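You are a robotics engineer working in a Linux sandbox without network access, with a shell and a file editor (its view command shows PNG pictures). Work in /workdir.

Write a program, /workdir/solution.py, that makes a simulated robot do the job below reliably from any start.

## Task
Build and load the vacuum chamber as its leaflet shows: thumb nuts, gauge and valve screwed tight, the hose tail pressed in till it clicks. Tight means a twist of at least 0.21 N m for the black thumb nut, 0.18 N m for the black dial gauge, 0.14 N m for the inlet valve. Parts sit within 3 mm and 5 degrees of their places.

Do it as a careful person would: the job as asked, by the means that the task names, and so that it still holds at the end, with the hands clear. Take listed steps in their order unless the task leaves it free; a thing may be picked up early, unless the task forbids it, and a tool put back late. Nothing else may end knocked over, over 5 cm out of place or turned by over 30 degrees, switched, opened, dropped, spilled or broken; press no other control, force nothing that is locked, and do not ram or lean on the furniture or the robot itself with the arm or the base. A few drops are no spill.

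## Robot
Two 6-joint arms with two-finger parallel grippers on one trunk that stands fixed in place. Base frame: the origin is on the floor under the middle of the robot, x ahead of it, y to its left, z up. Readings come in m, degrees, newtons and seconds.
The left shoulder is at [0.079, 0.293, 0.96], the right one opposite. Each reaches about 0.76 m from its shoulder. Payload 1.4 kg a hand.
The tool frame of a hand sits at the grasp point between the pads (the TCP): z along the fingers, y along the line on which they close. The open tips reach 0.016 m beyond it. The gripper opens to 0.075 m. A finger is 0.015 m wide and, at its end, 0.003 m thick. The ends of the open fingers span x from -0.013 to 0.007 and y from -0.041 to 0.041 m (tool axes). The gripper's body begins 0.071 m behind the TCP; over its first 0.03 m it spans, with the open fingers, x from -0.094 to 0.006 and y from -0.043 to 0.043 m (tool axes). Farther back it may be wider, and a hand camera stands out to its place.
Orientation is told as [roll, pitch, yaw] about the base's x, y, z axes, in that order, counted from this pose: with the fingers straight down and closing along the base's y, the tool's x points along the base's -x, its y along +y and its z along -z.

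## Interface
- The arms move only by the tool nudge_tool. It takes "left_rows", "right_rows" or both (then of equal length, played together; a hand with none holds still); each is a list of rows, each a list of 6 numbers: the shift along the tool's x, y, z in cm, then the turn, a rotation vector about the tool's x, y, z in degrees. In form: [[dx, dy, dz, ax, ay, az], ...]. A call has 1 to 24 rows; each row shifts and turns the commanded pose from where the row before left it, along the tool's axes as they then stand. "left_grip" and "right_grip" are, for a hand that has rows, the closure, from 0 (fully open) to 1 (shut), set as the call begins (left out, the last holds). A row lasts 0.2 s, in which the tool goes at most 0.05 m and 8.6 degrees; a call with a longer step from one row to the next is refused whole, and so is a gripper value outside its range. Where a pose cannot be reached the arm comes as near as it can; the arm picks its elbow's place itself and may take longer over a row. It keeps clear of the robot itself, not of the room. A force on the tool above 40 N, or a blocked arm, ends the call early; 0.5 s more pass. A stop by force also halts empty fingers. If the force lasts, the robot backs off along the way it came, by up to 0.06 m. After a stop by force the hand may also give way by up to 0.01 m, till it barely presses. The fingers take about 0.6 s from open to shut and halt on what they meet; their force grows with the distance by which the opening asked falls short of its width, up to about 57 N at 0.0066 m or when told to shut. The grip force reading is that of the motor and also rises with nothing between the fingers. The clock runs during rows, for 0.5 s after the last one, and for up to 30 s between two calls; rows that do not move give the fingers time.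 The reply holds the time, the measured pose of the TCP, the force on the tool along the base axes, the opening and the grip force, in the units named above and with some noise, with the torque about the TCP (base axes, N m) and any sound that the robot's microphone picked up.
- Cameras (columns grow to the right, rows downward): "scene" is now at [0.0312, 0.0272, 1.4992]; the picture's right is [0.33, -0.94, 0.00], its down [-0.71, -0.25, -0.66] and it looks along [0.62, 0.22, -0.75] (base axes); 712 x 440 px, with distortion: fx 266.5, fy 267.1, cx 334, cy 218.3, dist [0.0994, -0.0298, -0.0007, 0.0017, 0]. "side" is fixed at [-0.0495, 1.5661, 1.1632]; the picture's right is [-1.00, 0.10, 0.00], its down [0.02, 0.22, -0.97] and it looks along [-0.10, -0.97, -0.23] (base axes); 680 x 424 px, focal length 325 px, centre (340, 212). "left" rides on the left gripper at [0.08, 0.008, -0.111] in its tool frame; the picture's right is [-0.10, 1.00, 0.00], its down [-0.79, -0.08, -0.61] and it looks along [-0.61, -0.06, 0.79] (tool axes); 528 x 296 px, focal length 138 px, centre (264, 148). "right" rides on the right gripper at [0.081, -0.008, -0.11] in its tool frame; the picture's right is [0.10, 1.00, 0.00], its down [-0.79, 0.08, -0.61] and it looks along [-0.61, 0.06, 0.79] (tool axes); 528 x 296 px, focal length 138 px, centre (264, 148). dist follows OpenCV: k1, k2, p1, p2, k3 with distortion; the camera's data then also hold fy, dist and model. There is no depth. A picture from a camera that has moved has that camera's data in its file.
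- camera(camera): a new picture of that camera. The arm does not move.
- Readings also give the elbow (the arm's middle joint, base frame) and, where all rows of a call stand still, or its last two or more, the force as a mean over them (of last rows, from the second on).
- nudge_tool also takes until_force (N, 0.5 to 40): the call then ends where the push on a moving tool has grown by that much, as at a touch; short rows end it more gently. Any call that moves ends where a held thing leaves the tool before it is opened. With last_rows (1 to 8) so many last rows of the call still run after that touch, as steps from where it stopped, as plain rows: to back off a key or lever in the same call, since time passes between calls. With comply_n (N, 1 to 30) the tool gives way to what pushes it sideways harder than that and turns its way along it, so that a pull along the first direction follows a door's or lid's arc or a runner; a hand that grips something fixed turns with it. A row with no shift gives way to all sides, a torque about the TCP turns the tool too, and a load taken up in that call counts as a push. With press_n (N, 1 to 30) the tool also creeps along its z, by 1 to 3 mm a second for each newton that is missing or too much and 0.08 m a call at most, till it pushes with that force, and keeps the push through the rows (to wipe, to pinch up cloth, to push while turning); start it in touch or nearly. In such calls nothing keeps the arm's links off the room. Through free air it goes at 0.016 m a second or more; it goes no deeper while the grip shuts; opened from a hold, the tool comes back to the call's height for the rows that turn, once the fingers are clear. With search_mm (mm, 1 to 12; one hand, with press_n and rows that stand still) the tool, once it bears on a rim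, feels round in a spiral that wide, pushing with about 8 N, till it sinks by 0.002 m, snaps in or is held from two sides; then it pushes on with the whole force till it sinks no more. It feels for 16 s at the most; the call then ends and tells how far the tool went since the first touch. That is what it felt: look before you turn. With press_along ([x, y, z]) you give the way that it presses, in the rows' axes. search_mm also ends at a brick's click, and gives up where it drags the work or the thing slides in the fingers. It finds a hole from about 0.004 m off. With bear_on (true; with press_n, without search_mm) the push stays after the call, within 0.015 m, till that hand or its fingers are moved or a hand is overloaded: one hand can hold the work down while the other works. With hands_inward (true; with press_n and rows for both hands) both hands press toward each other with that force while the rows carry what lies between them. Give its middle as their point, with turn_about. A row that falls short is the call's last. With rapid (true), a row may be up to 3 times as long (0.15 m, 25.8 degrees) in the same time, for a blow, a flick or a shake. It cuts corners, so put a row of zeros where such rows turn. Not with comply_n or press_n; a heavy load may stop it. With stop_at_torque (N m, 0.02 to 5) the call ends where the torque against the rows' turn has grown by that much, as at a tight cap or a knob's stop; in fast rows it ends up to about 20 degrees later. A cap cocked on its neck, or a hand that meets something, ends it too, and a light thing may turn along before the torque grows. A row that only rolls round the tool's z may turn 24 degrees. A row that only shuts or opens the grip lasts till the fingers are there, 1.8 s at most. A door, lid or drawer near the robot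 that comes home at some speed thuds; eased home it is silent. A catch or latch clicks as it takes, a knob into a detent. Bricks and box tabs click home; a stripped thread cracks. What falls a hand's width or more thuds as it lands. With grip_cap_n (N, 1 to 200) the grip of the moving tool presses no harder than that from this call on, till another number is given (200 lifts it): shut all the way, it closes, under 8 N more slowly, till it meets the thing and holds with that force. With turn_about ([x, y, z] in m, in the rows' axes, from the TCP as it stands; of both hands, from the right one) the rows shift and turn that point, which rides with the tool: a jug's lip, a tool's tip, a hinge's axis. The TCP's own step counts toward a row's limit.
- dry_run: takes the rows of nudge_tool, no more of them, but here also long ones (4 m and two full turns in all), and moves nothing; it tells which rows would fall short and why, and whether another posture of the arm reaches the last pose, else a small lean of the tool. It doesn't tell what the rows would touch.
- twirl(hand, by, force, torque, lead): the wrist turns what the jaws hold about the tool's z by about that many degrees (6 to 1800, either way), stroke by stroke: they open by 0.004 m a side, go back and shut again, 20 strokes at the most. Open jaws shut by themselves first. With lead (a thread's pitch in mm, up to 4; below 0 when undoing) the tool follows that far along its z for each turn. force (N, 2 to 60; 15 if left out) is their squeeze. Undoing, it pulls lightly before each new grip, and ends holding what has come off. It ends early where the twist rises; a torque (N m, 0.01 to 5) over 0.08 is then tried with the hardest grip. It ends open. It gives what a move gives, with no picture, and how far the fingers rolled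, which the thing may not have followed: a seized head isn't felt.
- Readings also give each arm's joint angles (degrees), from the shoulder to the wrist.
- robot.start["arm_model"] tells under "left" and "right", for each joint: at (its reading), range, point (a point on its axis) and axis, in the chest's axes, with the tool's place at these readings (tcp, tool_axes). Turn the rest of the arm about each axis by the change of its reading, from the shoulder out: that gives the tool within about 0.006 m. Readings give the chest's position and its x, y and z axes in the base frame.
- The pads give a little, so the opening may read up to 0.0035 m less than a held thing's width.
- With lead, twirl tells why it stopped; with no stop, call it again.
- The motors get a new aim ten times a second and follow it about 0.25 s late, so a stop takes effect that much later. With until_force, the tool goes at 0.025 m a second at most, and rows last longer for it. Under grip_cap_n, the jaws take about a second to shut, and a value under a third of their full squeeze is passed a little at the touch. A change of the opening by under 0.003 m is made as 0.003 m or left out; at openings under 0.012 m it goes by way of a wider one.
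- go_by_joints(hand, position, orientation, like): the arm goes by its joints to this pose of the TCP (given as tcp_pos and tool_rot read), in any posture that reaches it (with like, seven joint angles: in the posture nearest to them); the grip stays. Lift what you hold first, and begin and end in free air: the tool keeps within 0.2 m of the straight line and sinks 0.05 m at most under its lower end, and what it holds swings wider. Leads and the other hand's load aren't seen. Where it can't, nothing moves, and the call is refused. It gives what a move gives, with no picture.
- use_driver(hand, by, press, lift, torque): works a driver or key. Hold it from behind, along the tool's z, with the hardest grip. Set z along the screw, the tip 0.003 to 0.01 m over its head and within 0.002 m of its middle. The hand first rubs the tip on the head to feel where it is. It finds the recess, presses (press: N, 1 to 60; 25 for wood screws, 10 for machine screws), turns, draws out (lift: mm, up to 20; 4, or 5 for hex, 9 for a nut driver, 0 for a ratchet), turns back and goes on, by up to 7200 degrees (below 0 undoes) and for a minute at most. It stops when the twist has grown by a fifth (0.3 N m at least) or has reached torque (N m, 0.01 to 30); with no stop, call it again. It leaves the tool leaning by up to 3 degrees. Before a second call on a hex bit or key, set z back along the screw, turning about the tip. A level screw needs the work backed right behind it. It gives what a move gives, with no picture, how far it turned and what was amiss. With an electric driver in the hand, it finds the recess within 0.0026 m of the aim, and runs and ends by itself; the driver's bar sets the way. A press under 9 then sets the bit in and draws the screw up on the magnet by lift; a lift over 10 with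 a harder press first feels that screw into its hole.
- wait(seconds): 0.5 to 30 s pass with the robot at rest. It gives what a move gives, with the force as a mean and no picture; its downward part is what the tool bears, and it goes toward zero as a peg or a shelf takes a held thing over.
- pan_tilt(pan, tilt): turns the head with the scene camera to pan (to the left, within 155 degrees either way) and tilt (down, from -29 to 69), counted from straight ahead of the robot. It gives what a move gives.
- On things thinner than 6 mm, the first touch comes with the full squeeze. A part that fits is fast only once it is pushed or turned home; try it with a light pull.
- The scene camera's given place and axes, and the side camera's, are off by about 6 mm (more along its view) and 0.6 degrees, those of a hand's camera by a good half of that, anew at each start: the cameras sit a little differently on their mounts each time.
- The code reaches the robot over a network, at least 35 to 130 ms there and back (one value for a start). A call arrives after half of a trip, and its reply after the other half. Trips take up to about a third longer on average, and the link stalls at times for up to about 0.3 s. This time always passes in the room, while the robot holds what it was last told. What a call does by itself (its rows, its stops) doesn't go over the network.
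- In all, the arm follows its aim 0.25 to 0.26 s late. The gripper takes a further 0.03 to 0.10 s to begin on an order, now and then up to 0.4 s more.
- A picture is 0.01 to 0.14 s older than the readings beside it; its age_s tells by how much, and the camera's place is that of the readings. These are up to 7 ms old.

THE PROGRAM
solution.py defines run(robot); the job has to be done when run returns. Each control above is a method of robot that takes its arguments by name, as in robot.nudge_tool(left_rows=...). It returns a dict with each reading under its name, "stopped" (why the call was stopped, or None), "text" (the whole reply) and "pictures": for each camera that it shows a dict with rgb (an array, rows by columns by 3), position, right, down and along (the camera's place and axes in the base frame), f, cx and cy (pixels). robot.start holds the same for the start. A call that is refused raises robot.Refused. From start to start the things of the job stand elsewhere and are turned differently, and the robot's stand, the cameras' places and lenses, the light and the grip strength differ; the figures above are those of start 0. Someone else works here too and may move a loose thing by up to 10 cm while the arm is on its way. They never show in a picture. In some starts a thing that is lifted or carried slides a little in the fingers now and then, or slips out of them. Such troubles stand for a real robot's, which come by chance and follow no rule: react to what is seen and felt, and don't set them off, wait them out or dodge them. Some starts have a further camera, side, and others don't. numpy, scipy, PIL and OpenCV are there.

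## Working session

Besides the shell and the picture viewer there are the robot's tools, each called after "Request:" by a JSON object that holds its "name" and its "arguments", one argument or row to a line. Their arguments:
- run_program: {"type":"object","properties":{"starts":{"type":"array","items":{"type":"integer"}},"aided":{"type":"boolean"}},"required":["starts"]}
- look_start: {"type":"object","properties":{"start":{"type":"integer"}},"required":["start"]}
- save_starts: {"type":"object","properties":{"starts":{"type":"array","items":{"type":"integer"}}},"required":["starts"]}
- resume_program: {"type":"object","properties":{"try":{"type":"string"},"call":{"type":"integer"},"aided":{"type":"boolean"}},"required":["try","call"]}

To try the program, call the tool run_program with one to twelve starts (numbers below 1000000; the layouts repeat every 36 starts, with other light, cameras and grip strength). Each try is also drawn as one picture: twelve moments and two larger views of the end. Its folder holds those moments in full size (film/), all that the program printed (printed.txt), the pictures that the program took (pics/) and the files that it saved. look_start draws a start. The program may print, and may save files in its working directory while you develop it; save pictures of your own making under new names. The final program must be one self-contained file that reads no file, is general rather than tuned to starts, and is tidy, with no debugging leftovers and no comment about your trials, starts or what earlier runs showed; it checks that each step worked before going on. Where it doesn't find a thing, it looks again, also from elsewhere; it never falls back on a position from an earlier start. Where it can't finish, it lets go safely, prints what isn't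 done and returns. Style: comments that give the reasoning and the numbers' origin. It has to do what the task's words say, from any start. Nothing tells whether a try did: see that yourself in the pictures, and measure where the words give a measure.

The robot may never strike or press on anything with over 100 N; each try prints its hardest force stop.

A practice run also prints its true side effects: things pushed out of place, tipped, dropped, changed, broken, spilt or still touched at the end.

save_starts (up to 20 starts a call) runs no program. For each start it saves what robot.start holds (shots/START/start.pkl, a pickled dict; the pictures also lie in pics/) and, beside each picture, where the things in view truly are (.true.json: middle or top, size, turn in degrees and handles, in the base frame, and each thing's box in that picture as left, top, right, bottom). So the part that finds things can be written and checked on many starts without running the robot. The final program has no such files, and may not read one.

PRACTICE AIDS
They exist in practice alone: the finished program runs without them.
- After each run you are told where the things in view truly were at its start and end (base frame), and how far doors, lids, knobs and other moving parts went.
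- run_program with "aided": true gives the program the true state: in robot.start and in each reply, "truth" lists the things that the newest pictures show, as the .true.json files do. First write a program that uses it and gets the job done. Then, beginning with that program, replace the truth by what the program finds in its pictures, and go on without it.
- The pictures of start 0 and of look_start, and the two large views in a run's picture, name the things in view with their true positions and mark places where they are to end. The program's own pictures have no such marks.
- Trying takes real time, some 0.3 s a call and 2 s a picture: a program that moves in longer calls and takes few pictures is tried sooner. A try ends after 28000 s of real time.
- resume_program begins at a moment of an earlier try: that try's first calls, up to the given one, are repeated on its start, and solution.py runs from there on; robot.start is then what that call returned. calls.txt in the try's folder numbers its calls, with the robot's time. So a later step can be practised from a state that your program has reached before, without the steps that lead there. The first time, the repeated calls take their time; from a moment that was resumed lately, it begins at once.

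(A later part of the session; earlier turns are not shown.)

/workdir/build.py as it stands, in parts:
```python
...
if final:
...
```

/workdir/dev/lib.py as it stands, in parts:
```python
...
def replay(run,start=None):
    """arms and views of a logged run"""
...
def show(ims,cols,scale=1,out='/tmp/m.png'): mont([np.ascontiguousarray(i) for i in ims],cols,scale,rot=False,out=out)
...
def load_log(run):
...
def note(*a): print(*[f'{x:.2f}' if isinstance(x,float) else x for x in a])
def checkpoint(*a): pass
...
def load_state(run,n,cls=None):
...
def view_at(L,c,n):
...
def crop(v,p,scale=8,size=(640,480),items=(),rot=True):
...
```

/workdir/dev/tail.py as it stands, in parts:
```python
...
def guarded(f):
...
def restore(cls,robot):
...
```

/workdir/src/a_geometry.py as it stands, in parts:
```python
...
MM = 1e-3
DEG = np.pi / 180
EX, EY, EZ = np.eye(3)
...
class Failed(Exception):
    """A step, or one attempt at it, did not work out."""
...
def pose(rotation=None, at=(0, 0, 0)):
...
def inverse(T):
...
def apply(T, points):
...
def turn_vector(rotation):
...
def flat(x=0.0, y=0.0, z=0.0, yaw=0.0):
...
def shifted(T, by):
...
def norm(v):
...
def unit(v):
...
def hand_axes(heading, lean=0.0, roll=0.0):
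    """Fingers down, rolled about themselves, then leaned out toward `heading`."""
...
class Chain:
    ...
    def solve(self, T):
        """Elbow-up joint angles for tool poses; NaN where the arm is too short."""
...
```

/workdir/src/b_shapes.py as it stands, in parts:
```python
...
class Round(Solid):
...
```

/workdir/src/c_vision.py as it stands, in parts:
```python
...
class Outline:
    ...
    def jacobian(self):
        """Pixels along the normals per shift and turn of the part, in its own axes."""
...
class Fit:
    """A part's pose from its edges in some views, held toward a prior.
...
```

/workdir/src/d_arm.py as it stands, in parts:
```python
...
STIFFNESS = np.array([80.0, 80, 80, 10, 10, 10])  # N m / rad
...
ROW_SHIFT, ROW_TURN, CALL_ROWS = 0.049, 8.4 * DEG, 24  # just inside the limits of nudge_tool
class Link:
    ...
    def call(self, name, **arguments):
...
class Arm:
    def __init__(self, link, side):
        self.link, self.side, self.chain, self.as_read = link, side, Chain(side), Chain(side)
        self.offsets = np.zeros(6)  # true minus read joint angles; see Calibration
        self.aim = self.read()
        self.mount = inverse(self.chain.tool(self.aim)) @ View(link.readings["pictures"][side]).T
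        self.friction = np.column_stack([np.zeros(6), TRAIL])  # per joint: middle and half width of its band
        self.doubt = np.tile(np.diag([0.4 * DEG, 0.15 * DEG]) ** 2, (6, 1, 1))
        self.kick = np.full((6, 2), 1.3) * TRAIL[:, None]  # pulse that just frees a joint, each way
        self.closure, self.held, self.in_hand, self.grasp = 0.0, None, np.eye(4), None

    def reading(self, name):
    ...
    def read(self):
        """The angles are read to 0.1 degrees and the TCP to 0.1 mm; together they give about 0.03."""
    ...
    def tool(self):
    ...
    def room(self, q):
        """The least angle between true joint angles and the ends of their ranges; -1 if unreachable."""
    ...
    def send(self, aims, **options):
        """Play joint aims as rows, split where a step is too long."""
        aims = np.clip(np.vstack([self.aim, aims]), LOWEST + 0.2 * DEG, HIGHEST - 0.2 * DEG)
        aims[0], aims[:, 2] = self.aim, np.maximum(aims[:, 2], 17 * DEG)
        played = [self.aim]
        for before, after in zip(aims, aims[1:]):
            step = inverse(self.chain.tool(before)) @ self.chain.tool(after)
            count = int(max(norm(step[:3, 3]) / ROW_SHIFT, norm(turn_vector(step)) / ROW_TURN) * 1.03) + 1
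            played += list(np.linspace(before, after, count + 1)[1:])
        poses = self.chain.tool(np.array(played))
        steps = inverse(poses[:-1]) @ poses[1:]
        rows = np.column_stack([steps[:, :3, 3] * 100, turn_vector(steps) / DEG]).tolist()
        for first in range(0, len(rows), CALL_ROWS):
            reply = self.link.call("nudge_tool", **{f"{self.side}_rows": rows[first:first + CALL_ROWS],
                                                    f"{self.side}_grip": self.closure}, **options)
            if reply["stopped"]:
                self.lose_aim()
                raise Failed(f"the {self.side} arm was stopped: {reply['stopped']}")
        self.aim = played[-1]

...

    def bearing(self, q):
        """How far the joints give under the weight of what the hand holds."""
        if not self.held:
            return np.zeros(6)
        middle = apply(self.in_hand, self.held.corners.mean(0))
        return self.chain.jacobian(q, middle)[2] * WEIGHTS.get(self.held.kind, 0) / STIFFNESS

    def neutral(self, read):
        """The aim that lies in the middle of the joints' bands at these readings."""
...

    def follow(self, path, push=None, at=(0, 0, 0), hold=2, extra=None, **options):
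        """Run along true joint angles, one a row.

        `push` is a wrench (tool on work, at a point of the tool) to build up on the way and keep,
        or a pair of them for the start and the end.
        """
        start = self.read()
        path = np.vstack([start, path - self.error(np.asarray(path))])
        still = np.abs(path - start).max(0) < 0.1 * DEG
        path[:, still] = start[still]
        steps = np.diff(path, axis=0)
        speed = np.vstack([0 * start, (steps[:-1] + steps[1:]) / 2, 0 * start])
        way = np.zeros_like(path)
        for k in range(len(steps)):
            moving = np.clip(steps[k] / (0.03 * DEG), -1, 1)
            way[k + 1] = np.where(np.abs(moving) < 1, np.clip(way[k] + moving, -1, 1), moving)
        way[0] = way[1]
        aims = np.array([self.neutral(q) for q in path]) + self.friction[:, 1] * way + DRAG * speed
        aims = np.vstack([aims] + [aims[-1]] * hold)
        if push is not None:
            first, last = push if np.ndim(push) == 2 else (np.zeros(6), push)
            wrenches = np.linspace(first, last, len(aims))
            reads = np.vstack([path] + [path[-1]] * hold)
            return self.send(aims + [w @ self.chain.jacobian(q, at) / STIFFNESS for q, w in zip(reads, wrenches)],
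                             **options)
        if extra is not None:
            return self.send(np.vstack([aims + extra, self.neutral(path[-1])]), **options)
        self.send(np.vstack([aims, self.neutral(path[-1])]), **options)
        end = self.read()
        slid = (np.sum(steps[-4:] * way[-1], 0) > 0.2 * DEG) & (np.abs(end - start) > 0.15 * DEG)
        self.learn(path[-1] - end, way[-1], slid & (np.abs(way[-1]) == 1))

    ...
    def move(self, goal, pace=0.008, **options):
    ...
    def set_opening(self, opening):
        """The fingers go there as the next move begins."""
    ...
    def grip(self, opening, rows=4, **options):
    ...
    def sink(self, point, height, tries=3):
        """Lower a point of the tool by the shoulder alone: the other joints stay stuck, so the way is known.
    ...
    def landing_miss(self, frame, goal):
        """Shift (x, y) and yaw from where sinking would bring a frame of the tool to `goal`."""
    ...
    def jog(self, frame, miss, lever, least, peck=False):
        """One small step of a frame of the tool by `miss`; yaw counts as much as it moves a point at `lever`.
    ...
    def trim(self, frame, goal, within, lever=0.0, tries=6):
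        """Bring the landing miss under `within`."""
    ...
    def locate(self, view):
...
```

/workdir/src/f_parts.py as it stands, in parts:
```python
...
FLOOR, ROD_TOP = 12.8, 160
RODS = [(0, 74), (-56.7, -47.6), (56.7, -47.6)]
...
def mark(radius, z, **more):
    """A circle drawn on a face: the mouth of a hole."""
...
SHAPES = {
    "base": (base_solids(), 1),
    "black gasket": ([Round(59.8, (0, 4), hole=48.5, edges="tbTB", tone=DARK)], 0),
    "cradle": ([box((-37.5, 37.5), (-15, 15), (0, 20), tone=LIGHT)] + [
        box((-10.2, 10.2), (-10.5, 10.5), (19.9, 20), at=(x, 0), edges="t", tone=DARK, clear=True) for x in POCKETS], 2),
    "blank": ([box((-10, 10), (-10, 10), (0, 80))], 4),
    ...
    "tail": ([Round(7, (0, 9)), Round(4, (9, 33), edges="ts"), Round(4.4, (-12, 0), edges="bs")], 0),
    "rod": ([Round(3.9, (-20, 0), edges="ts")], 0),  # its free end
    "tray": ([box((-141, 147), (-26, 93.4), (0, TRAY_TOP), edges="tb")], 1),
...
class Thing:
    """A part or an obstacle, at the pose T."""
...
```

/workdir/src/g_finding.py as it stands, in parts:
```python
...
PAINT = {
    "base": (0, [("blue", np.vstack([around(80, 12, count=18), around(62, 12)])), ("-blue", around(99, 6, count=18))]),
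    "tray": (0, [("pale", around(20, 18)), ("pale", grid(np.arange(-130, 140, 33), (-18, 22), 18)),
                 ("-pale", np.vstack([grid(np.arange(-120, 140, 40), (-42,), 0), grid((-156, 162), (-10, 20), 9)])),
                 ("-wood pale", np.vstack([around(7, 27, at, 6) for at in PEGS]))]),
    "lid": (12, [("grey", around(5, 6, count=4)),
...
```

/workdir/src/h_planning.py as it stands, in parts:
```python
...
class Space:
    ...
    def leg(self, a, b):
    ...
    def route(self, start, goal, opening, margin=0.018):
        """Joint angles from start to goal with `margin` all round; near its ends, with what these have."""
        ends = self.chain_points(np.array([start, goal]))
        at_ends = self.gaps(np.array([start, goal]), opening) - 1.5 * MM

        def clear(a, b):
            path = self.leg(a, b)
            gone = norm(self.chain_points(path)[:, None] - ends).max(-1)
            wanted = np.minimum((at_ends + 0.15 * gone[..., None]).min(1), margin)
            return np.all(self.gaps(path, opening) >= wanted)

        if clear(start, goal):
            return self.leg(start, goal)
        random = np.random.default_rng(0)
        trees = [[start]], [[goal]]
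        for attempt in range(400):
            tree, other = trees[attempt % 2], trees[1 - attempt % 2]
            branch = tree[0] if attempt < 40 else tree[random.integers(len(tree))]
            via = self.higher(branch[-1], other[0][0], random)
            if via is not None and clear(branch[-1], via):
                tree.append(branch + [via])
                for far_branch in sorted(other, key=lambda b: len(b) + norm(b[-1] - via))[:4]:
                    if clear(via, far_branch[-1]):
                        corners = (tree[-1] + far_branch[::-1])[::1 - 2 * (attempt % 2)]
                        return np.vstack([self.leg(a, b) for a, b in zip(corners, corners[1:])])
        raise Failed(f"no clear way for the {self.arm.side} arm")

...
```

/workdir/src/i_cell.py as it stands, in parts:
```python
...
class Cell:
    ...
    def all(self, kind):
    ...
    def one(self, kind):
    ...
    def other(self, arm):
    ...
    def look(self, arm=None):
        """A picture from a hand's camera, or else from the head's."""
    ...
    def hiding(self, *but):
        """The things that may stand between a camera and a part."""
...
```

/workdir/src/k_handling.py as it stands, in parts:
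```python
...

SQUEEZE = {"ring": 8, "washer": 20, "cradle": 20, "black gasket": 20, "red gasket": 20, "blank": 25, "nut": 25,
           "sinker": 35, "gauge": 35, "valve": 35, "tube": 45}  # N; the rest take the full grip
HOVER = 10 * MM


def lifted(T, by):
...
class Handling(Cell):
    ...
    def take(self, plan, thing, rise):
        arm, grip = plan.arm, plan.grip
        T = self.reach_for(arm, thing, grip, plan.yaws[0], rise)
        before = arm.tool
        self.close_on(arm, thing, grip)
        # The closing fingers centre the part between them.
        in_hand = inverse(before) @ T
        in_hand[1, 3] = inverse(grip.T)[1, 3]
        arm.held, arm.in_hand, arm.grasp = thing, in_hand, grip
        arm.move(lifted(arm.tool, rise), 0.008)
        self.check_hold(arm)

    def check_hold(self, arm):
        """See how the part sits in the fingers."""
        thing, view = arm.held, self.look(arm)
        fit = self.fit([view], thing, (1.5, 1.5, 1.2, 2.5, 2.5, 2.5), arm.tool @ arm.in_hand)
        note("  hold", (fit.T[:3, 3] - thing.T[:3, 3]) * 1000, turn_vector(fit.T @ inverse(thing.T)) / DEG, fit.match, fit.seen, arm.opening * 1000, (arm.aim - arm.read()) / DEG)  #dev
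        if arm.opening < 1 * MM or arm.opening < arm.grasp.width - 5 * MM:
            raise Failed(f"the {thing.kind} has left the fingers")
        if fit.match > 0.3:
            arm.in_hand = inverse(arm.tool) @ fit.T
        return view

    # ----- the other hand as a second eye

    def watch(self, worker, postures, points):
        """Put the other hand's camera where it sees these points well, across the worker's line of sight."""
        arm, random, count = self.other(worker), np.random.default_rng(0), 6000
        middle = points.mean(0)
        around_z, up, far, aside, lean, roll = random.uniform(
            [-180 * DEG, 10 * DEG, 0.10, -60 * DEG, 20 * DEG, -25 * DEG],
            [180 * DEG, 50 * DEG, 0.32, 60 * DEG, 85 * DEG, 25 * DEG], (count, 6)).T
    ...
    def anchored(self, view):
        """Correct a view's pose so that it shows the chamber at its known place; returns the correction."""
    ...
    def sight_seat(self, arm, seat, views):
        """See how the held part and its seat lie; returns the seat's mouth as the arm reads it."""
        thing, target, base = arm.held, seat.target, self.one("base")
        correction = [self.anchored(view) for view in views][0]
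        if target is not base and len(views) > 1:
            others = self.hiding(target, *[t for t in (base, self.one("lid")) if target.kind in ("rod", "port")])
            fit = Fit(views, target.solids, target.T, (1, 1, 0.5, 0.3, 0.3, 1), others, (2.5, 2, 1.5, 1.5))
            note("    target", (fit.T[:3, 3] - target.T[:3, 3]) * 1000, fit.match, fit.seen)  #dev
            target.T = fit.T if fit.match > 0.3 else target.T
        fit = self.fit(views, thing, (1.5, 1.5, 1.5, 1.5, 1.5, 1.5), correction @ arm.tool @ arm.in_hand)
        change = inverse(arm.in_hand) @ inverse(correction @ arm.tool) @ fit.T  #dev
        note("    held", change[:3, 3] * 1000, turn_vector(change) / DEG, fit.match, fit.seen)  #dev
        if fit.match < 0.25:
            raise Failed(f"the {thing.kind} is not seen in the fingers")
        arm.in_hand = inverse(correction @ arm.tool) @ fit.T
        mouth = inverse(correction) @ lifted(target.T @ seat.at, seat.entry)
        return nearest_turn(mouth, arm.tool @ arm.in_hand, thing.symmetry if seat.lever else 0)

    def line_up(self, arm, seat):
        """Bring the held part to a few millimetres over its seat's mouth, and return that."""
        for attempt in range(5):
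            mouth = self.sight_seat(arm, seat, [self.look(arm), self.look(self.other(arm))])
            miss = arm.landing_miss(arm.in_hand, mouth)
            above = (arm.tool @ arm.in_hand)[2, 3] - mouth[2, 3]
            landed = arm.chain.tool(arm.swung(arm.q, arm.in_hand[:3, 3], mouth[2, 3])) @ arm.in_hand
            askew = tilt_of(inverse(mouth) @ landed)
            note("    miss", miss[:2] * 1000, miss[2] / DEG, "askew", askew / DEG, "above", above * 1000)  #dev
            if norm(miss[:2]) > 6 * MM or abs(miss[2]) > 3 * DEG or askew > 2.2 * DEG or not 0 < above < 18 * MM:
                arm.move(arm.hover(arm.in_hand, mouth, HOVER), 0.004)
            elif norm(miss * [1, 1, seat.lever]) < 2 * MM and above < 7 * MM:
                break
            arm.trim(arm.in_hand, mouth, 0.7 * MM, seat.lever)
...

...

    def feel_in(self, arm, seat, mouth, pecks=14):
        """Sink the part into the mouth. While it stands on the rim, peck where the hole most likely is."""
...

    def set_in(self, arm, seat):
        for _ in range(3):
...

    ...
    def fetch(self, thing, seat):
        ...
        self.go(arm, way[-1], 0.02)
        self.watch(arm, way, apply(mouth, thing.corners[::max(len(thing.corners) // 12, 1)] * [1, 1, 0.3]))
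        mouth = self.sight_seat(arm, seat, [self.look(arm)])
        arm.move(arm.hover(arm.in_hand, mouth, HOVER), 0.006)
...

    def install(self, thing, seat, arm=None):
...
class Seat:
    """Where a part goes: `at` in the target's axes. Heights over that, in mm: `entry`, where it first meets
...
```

View /workdir/runs/023_start0/film.png

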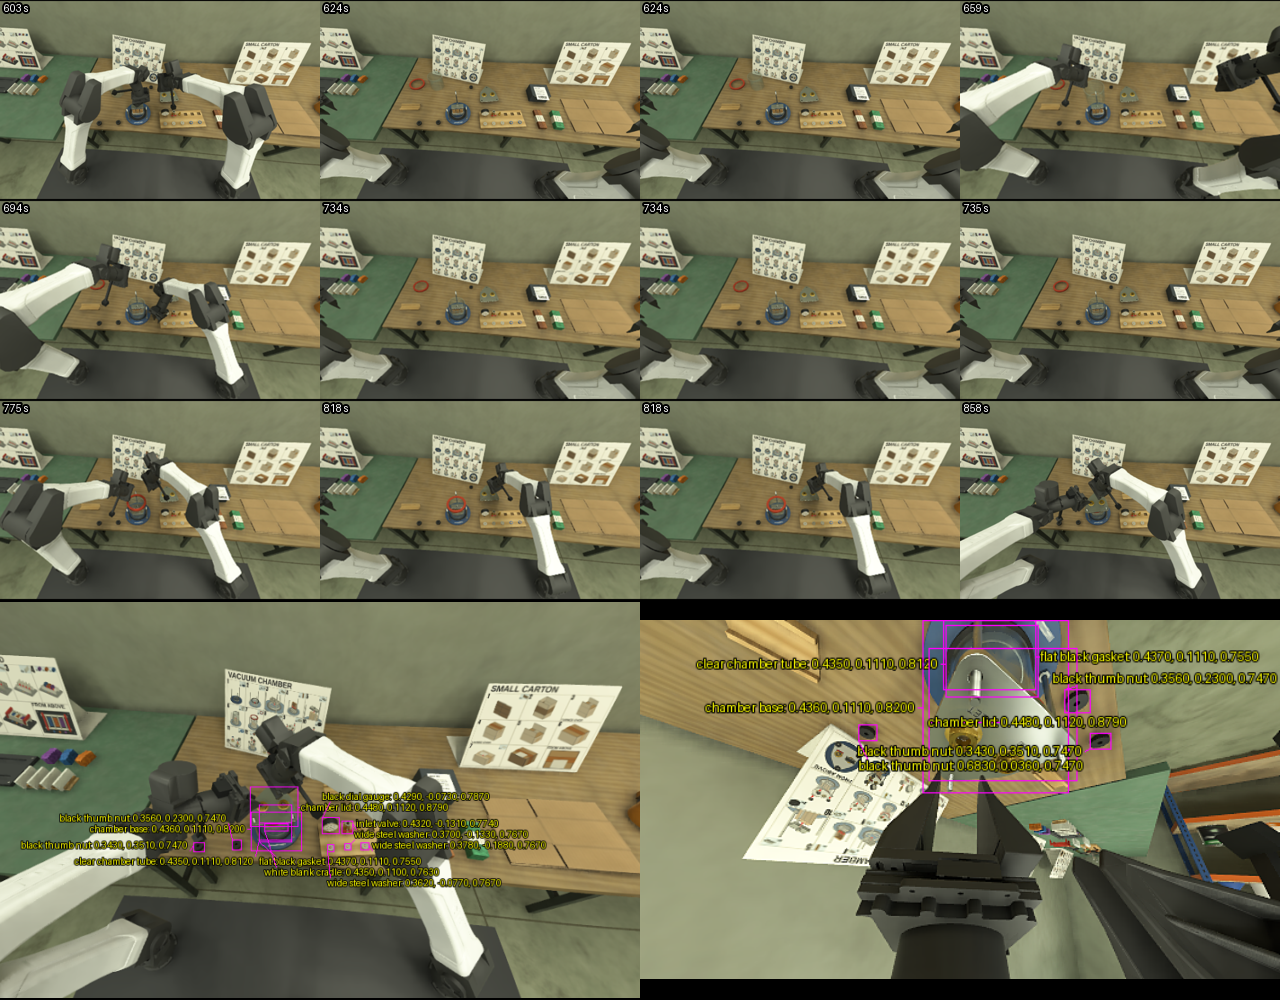

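```bash
cd /workdir && python - <<'E'
import re
s=open('src/d_arm.py').read()
old=s[s.index("        played = [self.aim]\n"):s.index("    def bearing(self, q):")]
new='''        while True:
            poses = self.chain.tool(aims)
            steps = inverse(poses[:-1]) @ poses[1:]
            counts = np.ceil(np.maximum(norm(steps[:, :3, 3]) / ROW_SHIFT, norm(turn_vector(steps)) / ROW_TURN))
            if counts.max() <= 1:
                break
            aims = np.vstack([aims[0]] + [np.linspace(a, b, max(int(n), 1) + 1)[1:]
                                          for a, b, n in zip(aims, aims[1:], counts)])
        rows = np.column_stack([steps[:, :3, 3] * 100, turn_vector(steps) / DEG]).tolist()
        for first in range(0, len(rows), CALL_ROWS):
            reply = self.link.call("nudge_tool", **{f"{self.side}_rows": rows[first:first + CALL_ROWS],
                                                    f"{self.side}_grip": self.closure}, **options)
            if reply["stopped"] or "out of reach" in reply["text"]:
                self.aim = self.read()  # after a stop the robot aims at where the arm stands
                if not reply["stopped"]:
                    self.link.call("go_by_joints", hand=self.side, position=self.reading("tcp_pos").tolist(),
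                                   orientation=self.reading("tool_rot").tolist(),
                                   like=self.reading("joint angles").tolist())
                raise Failed(f"the {self.side} arm was stopped: {reply['stopped'] or 'out of reach'}")
        self.aim = aims[-1]

'''
s=s.replace(old,new); open('src/d_arm.py','w').write(s)
E
cat > dev/common.py <<'E'
def retry(c,thing,seat,stop=False):
    for k in range(3):
        try:
            arm=c.fetch(thing,seat); break
        except Failed as e:
            note('FAILED',e)
            if 'left the' in str(e): raise
            if thing.kind in PAINT: c.locate(thing)
    if not stop: c.install(thing,seat,arm)
    return arm
E
cat > dev/t5.py <<'E'
def _t(robot):
    c=restore(Handling,robot); l,r=c.arms; base=c.one('base')
    retry(c,c.one('red gasket'),Seat(c.one('tube'),(0,0,104),6,50,1))
    retry(c,c.one('lid'),Seat(base,(0,0,131),29,45,.5,74))
    for w,at in zip(c.all('washer'),RODS):
        rod=Thing('rod',base.T@pose(at=np.r_[at,ROD_TOP]*MM))
        retry(c,w,Seat(rod,(0,0,-23),23,40,.45,drop=4.5,lift=20))
run=guarded(_t)
E
python build.py dev/common.py dev/t5.py --state runs/023_start0/state_416.pkl
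```

```text
2037 lines
```

Request:
{"name": "resume_program", "arguments": {
  "try": "023_start0",
  "call": 416
}}

```text
start 0: the program ran to its end; ended at 1022 s after 196 calls; force stops 0; side effects: vc base is still touched; vc lid is still touched; picture: runs/025_start0/film.png
truly, at the start (base frame, m): chamber base middle [0.515, 0.11, 0.82], turned -83.0 degrees; flat black gasket middle [0.462, 0.455, 0.754], turned -86.0 degrees; red rim gasket middle [0.682, 0.48, 0.745], turned -173.0 degrees; clear chamber tube middle [0.613, 0.297, 0.795], turned 98.0 degrees; white blank cradle middle [0.496, 0.261, 0.75], turned -155.0 degrees; steel sinker weight middle [0.4, 0.31, 0.752], turned -95.0 degrees; chamber lid middle [0.621, -0.1, 0.76], turned -80.0 degrees; maple pen blank middle [0.449, -0.217, 0.785], turned -82.0 degrees; maple pen blank middle [0.455, -0.261, 0.785], turned -82.0 degrees; maple pen blank middle [0.461, -0.306, 0.785], turned -82.0 degrees; wide steel washer middle [0.363, -0.077, 0.767], turned -82.0 degrees; wide steel washer middle [0.37, -0.133, 0.767], turned -82.0 degrees; wide steel washer middle [0.378, -0.188, 0.767], turned -82.0 degrees; blue sealing ring middle [0.386, -0.244, 0.767], turned -82.0 degrees; blue sealing ring middle [0.393, -0.299, 0.767], turned -82.0 degrees; black thumb nut middle [0.343, 0.351, 0.747], turned 45.0 degrees
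truly, at the end (base frame, m): chamber base middle [0.436, 0.111, 0.82], turned -79.0 degrees; flat black gasket middle [0.437, 0.111, 0.755], turned -136.0 degrees; red rim gasket middle [0.434, 0.113, 0.866], turned 139.0 degrees; clear chamber tube middle [0.435, 0.111, 0.812], turned 69.0 degrees; white blank cradle middle [0.435, 0.11, 0.763], turned 101.0 degrees; steel sinker weight middle [0.434, 0.108, 0.842], turned 100.0 degrees; chamber lid middle [0.447, 0.113, 0.879], turned -79.0 degrees; maple pen blank middle [0.431, 0.133, 0.797], turned 12.0 degrees; maple pen blank middle [0.436, 0.11, 0.797], turned 11.0 degrees; maple pen blank middle [0.44, 0.086, 0.797], turned 13.0 degrees; wide steel washer middle [0.484, 0.128, 0.878], turned -165.0 degrees; wide steel washer middle [0.394, 0.149, 0.887], turned 138.0 degrees; wide steel washer middle [0.378, -0.188, 0.767], turned -82.0 degrees; black thumb nut middle [0.343, 0.351, 0.747], turned 45.0 degrees; black thumb nut middle [0.356, 0.23, 0.747], turned -132.0 degrees; black thumb nut middle [0.683, 0.036, 0.747], turned 139.0 degrees
   ~~~~~~~~^^^^^^^^^^^^^^^^^^^^^^^^^^^^^^^^^^^^^^^^^^^^^^^^^^^^^^^^^^^^^^^^^^^^^^^^^^^^^^^^^^^^^^^^^
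  File "solution.py", line 722, in move
    self.follow(self.timed(path, pace), **options)
    ~~~~~~~~~~~^^^^^^^^^^^^^^^^^^^^^^^^^^^^^^^^^^^
  File "solution.py", line 685, in follow
    self.send(np.vstack([aims, self.neutral(path[-1])]), **options)
    ~~~~~~~~~^^^^^^^^^^^^^^^^^^^^^^^^^^^^^^^^^^^^^^^^^^^^^^^^^^^^^^
  File "solution.py", line 644, in send
    raise Failed(f"the {self.side} arm was stopped: {reply['stopped'] or 'out of reach'}")
<run_path>.Failed: the left arm was stopped: stopped in row 8 (left hand): the held thing left the tool; the commanded pose is now the measured one
```

```bash
cd /workdir && sed -n '/PLAN washer/,$p' runs/025_start0/notes.txt | cut -c1-200 | head -90
```

```text
 513 PLAN washer left 0.79 24.00 [120. 150.]
 517   sight washer [ 1.   -5.11 -0.77] 0.00 0.98 0.68
 519   sight washer [-0.76 -0.29 -0.42] 0.00 0.94 0.68
 522   at grasp [ 0.34  0.72 -1.19] [-0.    0.01 -0.03]
 523   opening 20.30 15.9
 525   hold [-0.39 -0.79  0.15] [ 2.14 -0.01 -0.01] 0.97 0.44 19.70 [ 0.21 -0.05 -0.9   0.23  0.48  0.16]
 525 CHECKPOINT took washer wall 314 clock 874.90
 527   watch 1.49 False [-127.22 -116.42   36.46]
 530     anchor left [0.55 0.85 0.51] [-0.09  0.23  0.24] 0.84 0.63
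 530     held [ 0.63 -0.64  0.11] [ 1.56  0.13 -0.  ] 0.78 0.47
 531 CHECKPOINT over washer wall 338 clock 894.00
 533     anchor left [0.69 0.54 0.71] [-0.17  0.24  0.32] 0.81 0.63
 533     anchor right [1.46 1.83 2.02] [0.36 0.41 0.01] 0.81 0.20
 533     target [1.26 1.   0.07] 0.76 0.78
 533     held [1.75 0.41 0.35] [-1.18 -0.49  0.  ] 0.72 0.44
 533     miss [ 1.08 -0.3 ] 0.00 askew 1.34 above 9.25
 537     anchor left [0.67 0.62 0.43] [0.01 0.22 0.26] 0.85 0.60
 537     anchor right [1.72 1.94 1.89] [0.4  0.42 0.05] 0.82 0.18
 537     target [0.28 0.17 0.12] 0.68 0.51
 537     held [0.71 0.16 0.18] [-0.43 -0.27  0.  ] 0.70 0.46
 537     miss [ 0.31 -0.42] 0.01 askew 2.03 above 2.73
 537 CHECKPOINT lined up washer wall 345 clock 897.60
 545     under 0.44 at [-1.41  0.27 -0.  ]
 546     under 0.85 at [0.33 0.56 0.  ]
 547     under 0.86 at [0.3  0.47 0.  ]
 548     under 1.10 at [-0.   -0.16 -0.  ]
 549     under 1.22 at [-0.12 -0.2  -0.  ]
 550     under 1.21 at [-0.04 -0.03 -0.  ]
 551     under 1.15 at [-0.29  0.05 -0.  ]
 552     under 1.07 at [-0.26 -0.08 -0.  ]
 553     under 1.16 at [ 0.6 -0.3 -0. ]
 554     under 1.44 at [-0.94  0.87  0.  ]
 555     under 1.41 at [-0.3  -0.11 -0.  ]
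 556     under 1.39 at [ 0.   -0.74 -0.  ]
 557     under 1.28 at [-0.47  0.35  0.  ]
 558     under 1.42 at [-0.78 -0.17 -0.  ]
 562     anchor left [0.81 0.83 0.43] [-0.05  0.23  0.24] 0.80 0.61
 562     anchor right [1.42 1.69 2.09] [0.35 0.41 0.03] 0.80 0.20
 562     target [-0.14 -0.06 -0.08] 0.76 0.78
 562     held [-1.65 -1.74 -1.  ] [ 0.32  1.11 -0.  ] 0.72 0.46
 562     miss [-2.05  4.36] -0.01 askew 0.72 above 9.37
 568     anchor left [0.26 0.22 0.71] [-0.03  0.25  0.22] 0.86 0.61
 568     anchor right [1.6  2.03 1.94] [0.42 0.43 0.05] 0.84 0.18
 568     target [-0.06 -0.13 -0.05] 0.81 0.47
 568     held [-0.54 -2.12 -1.2 ] [0.47 1.06 0.  ] 0.67 0.47
 568     miss [-1.76  0.27] -0.00 askew 1.22 above 1.04
 568 CHECKPOINT lined up washer wall 432 clock 944.40
 575     under 3.51 at [-0.3   0.28 -0.  ]
 576     down [ 4.35 -1.89 19.34] [-0.31 -1.78  0.05]
 581     anchor left [ 0.34 -0.41  0.6 ] [-0.18  0.24  0.13] 0.83 0.58
 581     anchor right [1.52 1.92 1.97] [0.38 0.42 0.03] 0.76 0.19
 581   SITS washer [ 0.94  0.14 -0.31] [-4.18  6.49  0.06] 0.56 0.44
 581 CHECKPOINT done washer wall 454 clock 961.00
 581 PLAN washer left 0.81 24.00 [120. 150.]
 585   sight washer [ 3.   -4.46 -0.66] 0.00 0.83 0.69
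 587   sight washer [-1.59 -1.09 -0.31] 0.00 0.92 0.68
 589   at grasp [-1.02 -0.03 -1.37] [ 0.14 -0.28 -0.26]
 590   opening 20.30 15.9
 592   hold [-0.81 -0.52  0.2 ] [-0.45 -1.24 -0.01] 0.91 0.44 19.70 [-0.08 -0.26 -0.91  0.61  0.06  0.19]
 592 CHECKPOINT took washer wall 474 clock 984.50
 594   watch 1.44 False [  35.45 -176.46  103.55]
 597     anchor left [ 0.42  0.85 -0.45] [-0.1   0.4   0.22] 0.77 0.65
 597     held [ 1.06 -0.29  0.13] [0.19 0.38 0.  ] 0.71 0.44
 598 CHECKPOINT over washer wall 497 clock 1004.30
 600     anchor left [ 0.9   1.51 -0.2 ] [0.01 0.22 0.28] 0.77 0.65
 600     anchor right [0.97 1.98 3.19] [ 0.66  0.53 -0.26] 0.85 0.41
 600     target [ 0.69 -0.81  0.02] 0.82 0.84
 600     held [ 0.15 -0.08 -0.23] [-0.09  0.47  0.  ] 0.71 0.44
 600     miss [ 0.73 -0.54] -0.02 askew 0.85 above 12.93
 604     anchor left [1.08 1.33 0.2 ] [-0.33  0.17  0.37] 0.77 0.62
 604     anchor right [1.05 2.2  3.08] [ 0.72  0.5  -0.18] 0.90 0.38
 604     target [-0.08 -0.8   0.  ] 0.59 0.31
 604     held [ 0.57 -0.02 -0.33] [ 0.43  0.21 -0.  ] 0.58 0.46
 604     miss [-0.53 -0.88] 0.00 askew 0.95 above 0.05
 604 CHECKPOINT lined up washer wall 503 clock 1008.10
 609     under 1.38 at [ 1.22  0.17 -0.  ]
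 610     under 1.86 at [-0.1  -0.03 -0.  ]
 611     under 2.23 at [ 0.15  0.27 -0.  ]
 612    ~ stopped in row 8 (left hand): the held thing left the tool; the commanded pose is now the measured one
 612 Traceback (most recent call last):
  File "solution.py", line 1992, in run
    try: f(robot)
         ~^^^^^^^
  File "solution.py", line 2036, in _t
    retry(c,w,Seat(rod,(0,0,-23),23,40,.45,drop=4.5,lift=20))
    ~~~~~^^^^^^^^^^^^^^^^^^^^^^^^^^^^^^^^^^^^^^^^^^^^^^^^^^^^
  File "solution.py", line 2027, in retry
    if not stop: c.install(thing,seat,arm)
                 ~~~~~~~~~^^^^^^^^^^^^^^^^
  File "solution.py", line 1948, in install
```

```bash
cd /workdir && cat > /tmp/a.py <<'E'
exec(open('/workdir/dev/lib.py').read())
L=load_log(25); ims=[]
for n,ks in ((537,(536,537)),(568,(561,562,567,568)),(604,(603,604))):
    c=load_state(25,n,Handling); base=c.one('base'); rod=apply(base.T,np.r_[RODS[n>600],160]*MM)
    for k in ks:
        v=view_at(L,c,k); c.anchored(v)
        w=c.arms[0].held; items=[(SHAPES['rod'][0],pose(at=rod))]+([(w.solids,c.arms[0].tool@c.arms[0].in_hand)] if k in(536,567,603) else [])
        ims.append(crop(v,rod,10,(400,400),items))
show(ims,4)
E
python /tmp/a.py >/dev/null
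```

```text
(no output)
```

View /tmp/m.png

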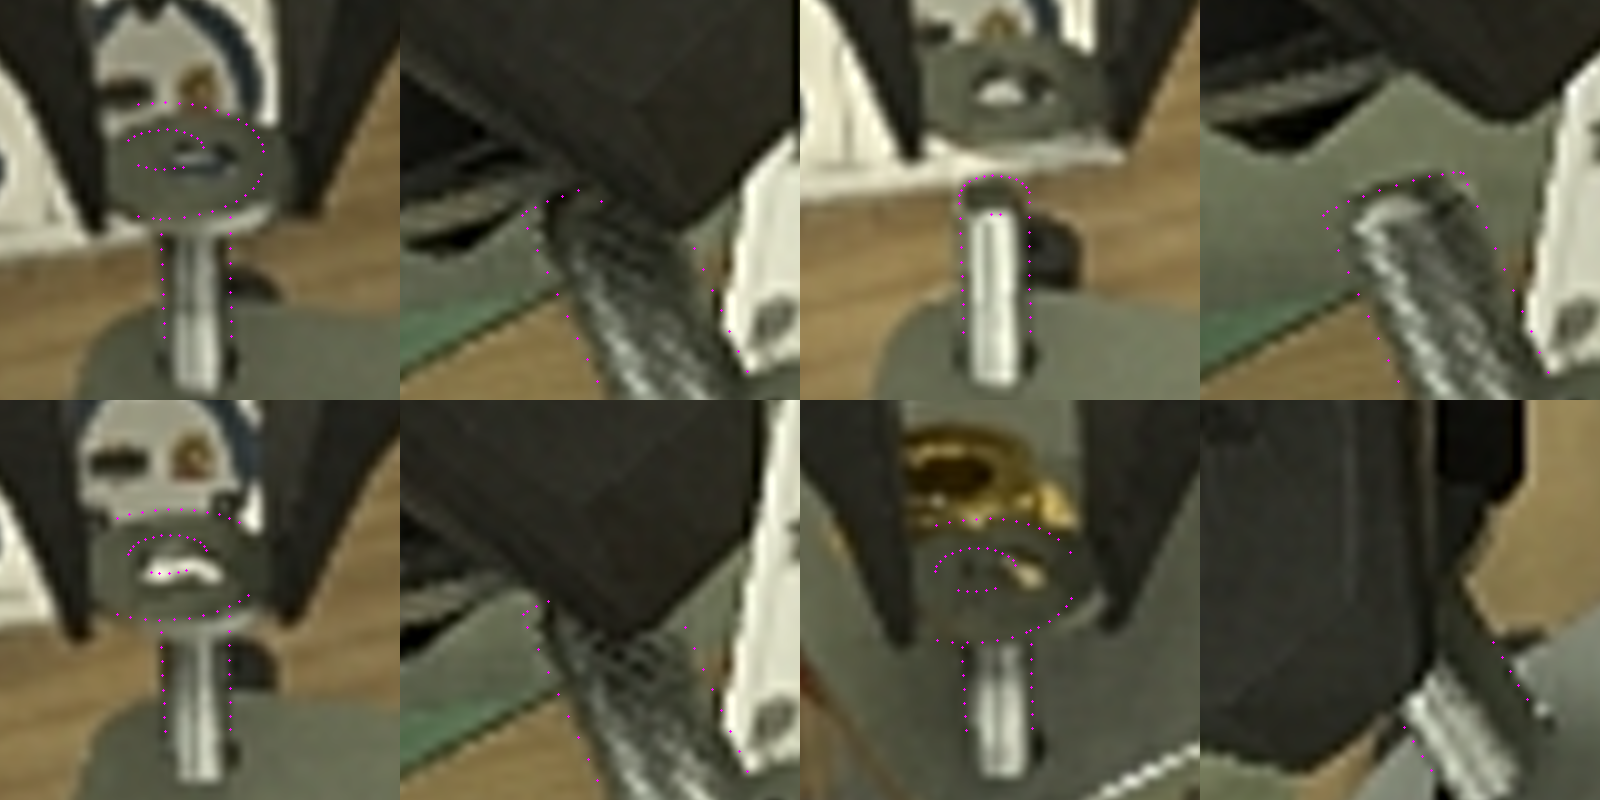

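```bash
cd /workdir
cat > dev/t5.py <<'E'
def _t(robot):
    c=restore(Handling,robot); l,r=c.arms; base=c.one('base'); w=l.held
    rod=apply(base.T,np.r_[RODS[0],160]*MM)
    l.grip(0,6,grip_cap_n=200); note('opening',l.opening*1000)
    where=lambda: ((l.tool@l.in_hand)[:3,3]-rod)*1000
    start=l.tool; note('at',where()); c.look(l)
    for k,off in enumerate([(0,0),(2,0),(-2,0),(0,2),(0,-2),(-2,-2)]):
        if k:
            l.move(lifted(l.tool,.035),.006); l.move(shifted(start,np.r_[off,4]*MM),.004); note('at',where()); c.look(l)
        rep=c.link.call('nudge_tool',left_rows=[[0]*6]*2,press_n=4,search_mm=4,press_along=(l.as_read.tool(l.read())[:3,:3].T@-EZ).tolist())
        note('ends',where(),turn_vector(l.tool@inverse(start))/DEG,l.opening*1000,rep['clock']); c.look(l)
        l.link.call("go_by_joints", hand=l.side, position=l.reading("tcp_pos").tolist(),orientation=l.reading("tool_rot").tolist(),like=l.reading("joint angles").tolist()); l.aim=l.read()
        note('synced',where())
run=guarded(_t)
E
python build.py dev/common.py dev/t5.py --state runs/025_start0/state_537.pkl
```

```text
2043 lines
```

Request:
{"name": "resume_program", "arguments": {
  "try": "025_start0",
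  "call": 537
}}

```text
start 0: the program ran to its end; ended at 1041 s after 35 calls; force stops 0; side effects: vc lid is still touched; vc washer0 is still touched; picture: runs/026_start0/film.png
truly, at the start (base frame, m): chamber base middle [0.515, 0.11, 0.82], turned -83.0 degrees; flat black gasket middle [0.462, 0.455, 0.754], turned -86.0 degrees; red rim gasket middle [0.682, 0.48, 0.745], turned -173.0 degrees; clear chamber tube middle [0.613, 0.297, 0.795], turned 98.0 degrees; white blank cradle middle [0.496, 0.261, 0.75], turned -155.0 degrees; steel sinker weight middle [0.4, 0.31, 0.752], turned -95.0 degrees; chamber lid middle [0.621, -0.1, 0.76], turned -80.0 degrees; maple pen blank middle [0.449, -0.217, 0.785], turned -82.0 degrees; maple pen blank middle [0.455, -0.261, 0.785], turned -82.0 degrees; maple pen blank middle [0.461, -0.306, 0.785], turned -82.0 degrees; wide steel washer middle [0.363, -0.077, 0.767], turned -82.0 degrees; wide steel washer middle [0.37, -0.133, 0.767], turned -82.0 degrees; wide steel washer middle [0.378, -0.188, 0.767], turned -82.0 degrees; blue sealing ring middle [0.386, -0.244, 0.767], turned -82.0 degrees; blue sealing ring middle [0.393, -0.299, 0.767], turned -82.0 degrees; black thumb nut middle [0.343, 0.351, 0.747], turned 45.0 degrees
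truly, at the end (base frame, m): chamber base middle [0.436, 0.111, 0.82], turned -79.0 degrees; flat black gasket middle [0.437, 0.111, 0.755], turned -136.0 degrees; red rim gasket middle [0.435, 0.111, 0.866], turned 135.0 degrees; clear chamber tube middle [0.435, 0.111, 0.812], turned 68.0 degrees; white blank cradle middle [0.435, 0.11, 0.763], turned 101.0 degrees; steel sinker weight middle [0.434, 0.108, 0.842], turned 100.0 degrees; chamber lid middle [0.454, 0.12, 0.908], turned -78.0 degrees; maple pen blank middle [0.431, 0.133, 0.797], turned 12.0 degrees; wide steel washer middle [0.51, 0.12, 0.915], turned -42.0 degrees; wide steel washer middle [0.37, -0.133, 0.767], turned -82.0 degrees; wide steel washer middle [0.378, -0.188, 0.767], turned -82.0 degrees; blue sealing ring middle [0.385, -0.244, 0.767], turned -82.0 degrees; blue sealing ring middle [0.393, -0.299, 0.767], turned -82.0 degrees; black thumb nut middle [0.343, 0.351, 0.747], turned 45.0 degrees; black thumb nut middle [0.356, 0.23, 0.747], turned -132.0 degrees; black thumb nut middle [0.683, 0.036, 0.747], turned 139.0 degrees
```

```bash
cd /workdir && cut -c1-330 $(ls -d runs/* | tail -1)/notes.txt | head -60
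```

```text
 538 opening 19.30
 538 at [ 5.34  2.28 13.37]
 540    ~ the left tool went since the first touch: [0.0003, -0.0002, -0.0007]
 540 ends [ 6.96  1.43 12.61] [-1.54 -4.14 -0.17] 19.30 918.70
 542 synced [ 7.88  1.57 13.17]
 544 at [ 6.9   1.71 18.13]
 546    ~ the left tool went since the first touch: [-0.0018, -0.0005, -0.0004]
 546 ends [ 7.86 -0.2  12.8 ] [-2.02 -6.91  0.51] 19.30 944.10
 548 synced [ 8.9   0.06 13.59]
 550 at [ 2.29  2.46 16.77]
 552    ~ the left tool went since the first touch: [-0.0005, -0.0009, -0.0004]
 552 ends [ 3.7  -1.26 13.17] [-1.09 -6.57  1.21] 19.30 970.10
 554 synced [ 5.19 -0.7  13.75]
 556 at [ 4.25  2.16 18.49]
 558    ~ the left tool went since the first touch: [0.0086, -0.0011, -0.0005]
 558 ends [13.3  -1.03 12.83] [-1.54 -4.35 -0.14] 19.30 988.90
 560 synced [14.15 -0.63 13.32]
 562 at [ 5.9  -0.2  18.82]
 564    ~ the left tool went since the first touch: [0.002, -0.0006, -0.0006]
 564 ends [ 7.33 -1.39 13.04] [-2.1  -7.13  0.24] 19.30 1014.20
 566 synced [ 8.32 -1.36 13.56]
 568 at [ 3.74  1.57 17.17]
 570    ~ the left tool went since the first touch: [0.0007, -0.0006, -0.0007]
 570 ends [ 6.9   0.68 12.28] [-2.21 -5.41  0.38] 19.30 1040.20
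 572 synced [ 7.42 -0.27 13.39]
 572 wall 579.89 cpu 0.99
```

```bash
cd /workdir
python - <<'E'
s=open('src/k_handling.py').read()
def sub(a,b):
    global s
    assert s.count(a)==1,(s.count(a),a); s=s.replace(a,b)
def between(a,b,new):
    global s
    i=s.index(a); j=s.index(b,i); s=s[:i]+new+s[j:]
sub('"washer": 20','"washer": 40')
sub("HOVER = 10 * MM\n","HOVER = 10 * MM\nHIDDEN = (\"washer\", \"ring\", \"nut\")  # from the side, a finger covers these\n")
sub("        arm.held, arm.in_hand, arm.grasp = thing, in_hand, grip\n","        arm.held, arm.in_hand, arm.as_taken, arm.grasp = thing, in_hand, in_hand, grip\n")
between("    def check_hold(self, arm):","    # ----- the other hand",'''    def check_hold(self, arm, views=None, correction=np.eye(4)):
        """See how the part sits in the fingers. Between the pads it can only slide, and swing about the line of grip."""
        thing, tool, views = arm.held, correction @ arm.tool, views or [self.look(arm)]
        if arm.opening < max(1 * MM, arm.grasp.width - 5 * MM):
            raise Failed(f"the {thing.kind} has left the fingers")
        pads = inverse(arm.as_taken) @ pose(hand_axes(0, arm.grasp.lean).T, (0, 0, 10 * MM))
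        to_part = np.kron(np.eye(2), pads[:3, :3])
        to_part[:3, 3:] = np.cross(pads[:3, 3], pads[:3, :3].T).T
        spread = to_part * np.array([1.0, 0.5, 1.3, 0.7, 2.5, 0.7]) * np.repeat([MM, DEG], 3)
        fit = self.fit(views, thing, spread @ spread.T, tool @ arm.as_taken, start=tool @ arm.in_hand)
        change = inverse(pads) @ inverse(tool @ arm.as_taken) @ fit.T @ pads  #dev
        note("    held", change[:3, 3] * 1000, turn_vector(change) / DEG, fit.match, fit.seen, arm.opening * 1000)  #dev
        if fit.match < 0.25:
            raise Failed(f"the {thing.kind} is not seen in the fingers")
        arm.in_hand = inverse(tool) @ fit.T

''')
between("        if target is not base and len(views) > 1:","        mouth = inverse(correction)",'''        if target is not base:
            others = self.hiding(target, *[t for t in (base, self.one("lid")) if target.kind in ("rod", "port")])
            fit = Fit(views, target.solids, target.T, np.array([1, 1, 0.5, 0.3, 0.3, 1]) * len(views) / 2, others,
                      (2.5, 2, 1.5, 1.5))
            note("    target", (fit.T[:3, 3] - target.T[:3, 3]) * 1000, fit.match, fit.seen)  #dev
            target.T = fit.T if fit.match > 0.3 and fit.seen > 0.5 else target.T
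        self.check_hold(arm, views, correction)
''')
sub("mouth = self.sight_seat(arm, seat, [self.look(arm), self.look(self.other(arm))])","mouth = self.sight_seat(arm, seat, self.eyes_on(arm))")
sub("    def line_up(self, arm, seat):",'''    def eyes_on(self, arm):
        return [self.look(a) for a in (arm, self.other(arm))[:1 if arm.held.kind in HIDDEN else 2]]

    def line_up(self, arm, seat):''')
between("    def feel_in(self","    def set_in(self",'''    def feel_in(self, arm, seat, mouth, pecks=16):
        """Sink the part into the mouth. While it stands on the rim, peck where the hole most likely is.

        The hole is sought among guesses (x, y, z, yaw). The cameras place it to about 0.4 mm, now and then to 1;
        a single camera is less sure along its line of sight, and there the rim's height tells how far off it was.
        """
        point, depth = arm.in_hand[:3, 3], min(7 * MM, seat.entry - seat.drop)
        random, scale, count = np.random.default_rng(0), np.array([1, 1, seat.lever]), 900
        sight = unit(mouth[:3, 3] - (arm.tool @ arm.mount)[:3, 3]) * (1.6 if arm.held.kind in HIDDEN else 0.5)
        guesses = (random.normal(size=(count, 4)) * random.choice([0.4, 0.4, 1.0], (count, 1))
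                   + np.outer(random.normal(size=count), np.r_[sight, 0])) * MM
        holes, rims = guesses[:, [0, 1, 3]] * [1, 1, 0.6 * (seat.lever > 0)], []
        odds, near = np.ones(count), np.exp(-cdist(holes, holes, "sqeuclidean") / (2 * seat.play ** 2))
        arm.trim(arm.in_hand, mouth, max(0.3 * MM, seat.play / 3), seat.lever)
        arm.sink(point, mouth[2, 3] - depth, 1)
        for _ in range(pecks):
            under = mouth[2, 3] - (arm.tool @ arm.in_hand)[2, 3]
            if rims and under > np.median(rims) + 1 * MM or 1.5 * MM < under and not rims:
                arm.sink(point, mouth[2, 3] - depth, 2)
                under = mouth[2, 3] - (arm.tool @ arm.in_hand)[2, 3]
            at = -arm.landing_miss(arm.in_hand, mouth) * scale
            note("    under", under * 1000, "at", at * 1000)  #dev
            if under > 0.65 * depth:
                return True
            rims.append(under)
            odds *= 1 - 0.8 * np.exp(-(norm(holes - at) / seat.play) ** 4)
            # The wrist and the pads give by about 0.4 mm under a peck.
            level = np.exp(-0.5 * ((np.median(rims[:5]) - 0.4 * MM + guesses[:, 2]) / (0.6 * MM)) ** 2) + 1e-3
            step = holes[np.argmax(near @ (odds * level))] - at
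            arm.jog(arm.in_hand, step / np.maximum(scale, 1e-6), seat.lever, 0.2 * MM, peck=True)
        return False

''')
sub('''        self.watch(arm, way, apply(mouth, thing.corners[::max(len(thing.corners) // 12, 1)] * [1, 1, 0.3]))
''','''        if thing.kind not in HIDDEN:
            self.watch(arm, way, apply(mouth, thing.corners[::max(len(thing.corners) // 12, 1)] * [1, 1, 0.3]))
''')
open('src/k_handling.py','w').write(s)

s=open('src/d_arm.py').read()
sub("        self.closure, self.held, self.in_hand, self.grasp = 0.0, None, np.eye(4), None\n",
    "        self.closure, self.held, self.grasp = 0.0, None, None\n        self.in_hand = self.as_taken = np.eye(4)  # the held part in the tool's axes: now, and when gripped\n")
sub("hold=2, extra=None, **options):","hold=2, extra=None, wait=0, **options):")
sub('''        or a pair of them for the start and the end.
''','''        or a pair of them for the start and the end. `wait` rows come first, for the fingers.
''')
between("        if push is not None:\n","        end = self.read()\n",'''        if push is not None:
            first, last = push if np.ndim(push) == 2 else (np.zeros(6), push)
            wrenches, reads = np.linspace(first, last, len(aims)), [*path, *[path[-1]] * hold]
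            aims = aims + [w @ self.chain.jacobian(q, at) / STIFFNESS for q, w in zip(reads, wrenches)]
        else:
            aims = np.vstack([aims + (0 if extra is None else extra), self.neutral(path[-1])])
        self.send(np.vstack([*[self.aim] * wait, aims]), **options)
        if push is not None or extra is not None:
            return
''')
open('src/d_arm.py','w').write(s)

s=open('src/f_parts.py').read()
sub('"rod": ([Round(3.9, (-20, 0), edges="ts")], 0)','"rod": ([Round(3.9, (-12, 0), edges="s"), mark(3.9, 0.05)], 0)')
open('src/f_parts.py','w').write(s)

s=open('src/h_planning.py').read()
sub('''                        corners = (tree[-1] + far_branch[::-1])[::1 - 2 * (attempt % 2)]
                        return np.vstack([self.leg(a, b) for a, b in zip(corners, corners[1:])])
''','''                        return taut((tree[-1] + far_branch[::-1])[::1 - 2 * (attempt % 2)])
''')
sub('''        if clear(start, goal):
            return self.leg(start, goal)
        random = np.random.default_rng(0)
''','''        def taut(corners):
            for _ in range(24):  # cut corners, so that a load is carried no higher than it has to be
                k, (back, on) = random.integers(1, len(corners) - 1), random.uniform(0.15, 1, 2)
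                cut = [corners[k] + share * (corners[k + way] - corners[k]) for way, share in ((-1, back), (1, on))]
                if clear(*cut):
                    corners[k:k + 1] = cut
            return np.vstack([self.leg(a, b) for a, b in zip(corners, corners[1:])])

        if clear(start, goal):
            return self.leg(start, goal)
        random = np.random.default_rng(0)
''')
open('src/h_planning.py','w').write(s)
E
cat > dev/t5.py <<'E'
def _t(robot):
    c=restore(Handling,robot); l,r=c.arms; base=c.one('base')
    retry(c,c.one('red gasket'),Seat(c.one('tube'),(0,0,104),6,50,1))
    retry(c,c.one('lid'),Seat(base,(0,0,131),29,45,.5,74))
    rods=[Thing('rod',base.T@pose(at=np.r_[at,ROD_TOP]*MM)) for at in RODS]
    for w,rod in zip(c.all('washer'),rods):
        retry(c,w,Seat(rod,(0,0,-23),23,45,.45,drop=4.5,lift=20))
    rod=rods[1]; nut=min(c.all('nut'),key=lambda n:norm(n.T[:2,3]-l.chain.root[:2])); seat=Seat(rod,(0,0,-21),21,45,.45)
    arm=retry(c,nut,seat,True); mouth=c.line_up(arm,seat); c.watch(arm,np.array([arm.q]),apply(mouth,nut.corners[::3])); o=c.other(arm)
    ok=c.feel_in(arm,seat,mouth,6); checkpoint(c,'nut on'); c.look(arm); c.look(o)
    where=lambda: ((arm.tool@arm.in_hand)[:3,3]-mouth[:3,3])*1000
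    A=flat(*(arm.tool@arm.in_hand)[:3,3]); H=inverse(A)@arm.tool
    def path(a,b,dz=0):
        n=int(abs(b-a)/7)+2; return arm.chain.solve(np.array([A@flat(z=dz*k,yaw=(a+(b-a)*k)*DEG)@H for k in np.linspace(0,1,n)[1:]]))
    def st(s): note(s,where(),(arm.aim-arm.read())/DEG,arm.opening*1000,arm.reading('moment'),c.link.readings['clock'])
    note('room',[round(float(arm.room(arm.chain.solve(A@flat(yaw=a*DEG)@H)))/DEG) for a in range(-120,121,20)])
    down=np.array([[0,0,-3,0,0,0]]*2,float); at=arm.in_hand[:3,3]
    arm.follow(path(0,60),push=down,at=at); st('ccw')
    arm.follow(path(60,-60),push=down,at=at); st('cw'); c.look(o)
    arm.follow(path(-60,-61),push=np.array([[0,0,7,0,0,0]]*2,float),at=at); st('pull'); c.look(o)
    arm.follow(path(-61,-60),push=down,at=at); st('push')
    for k in range(14):
        A[2,3]=(arm.tool@arm.in_hand)[2,3]
        arm.set_opening(.042); arm.follow(path(-60,60),wait=1); st('back')
        if k%3==0: c.look(arm); c.look(o)
        arm.set_opening(0); arm.follow(path(60,-60,-.0005),push=down*.5,at=at,wait=4,grip_cap_n=12); st('turn')
run=guarded(_t)
E
python build.py dev/common.py dev/t5.py --state runs/023_start0/state_416.pkl
```

```text
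2082 lines
```

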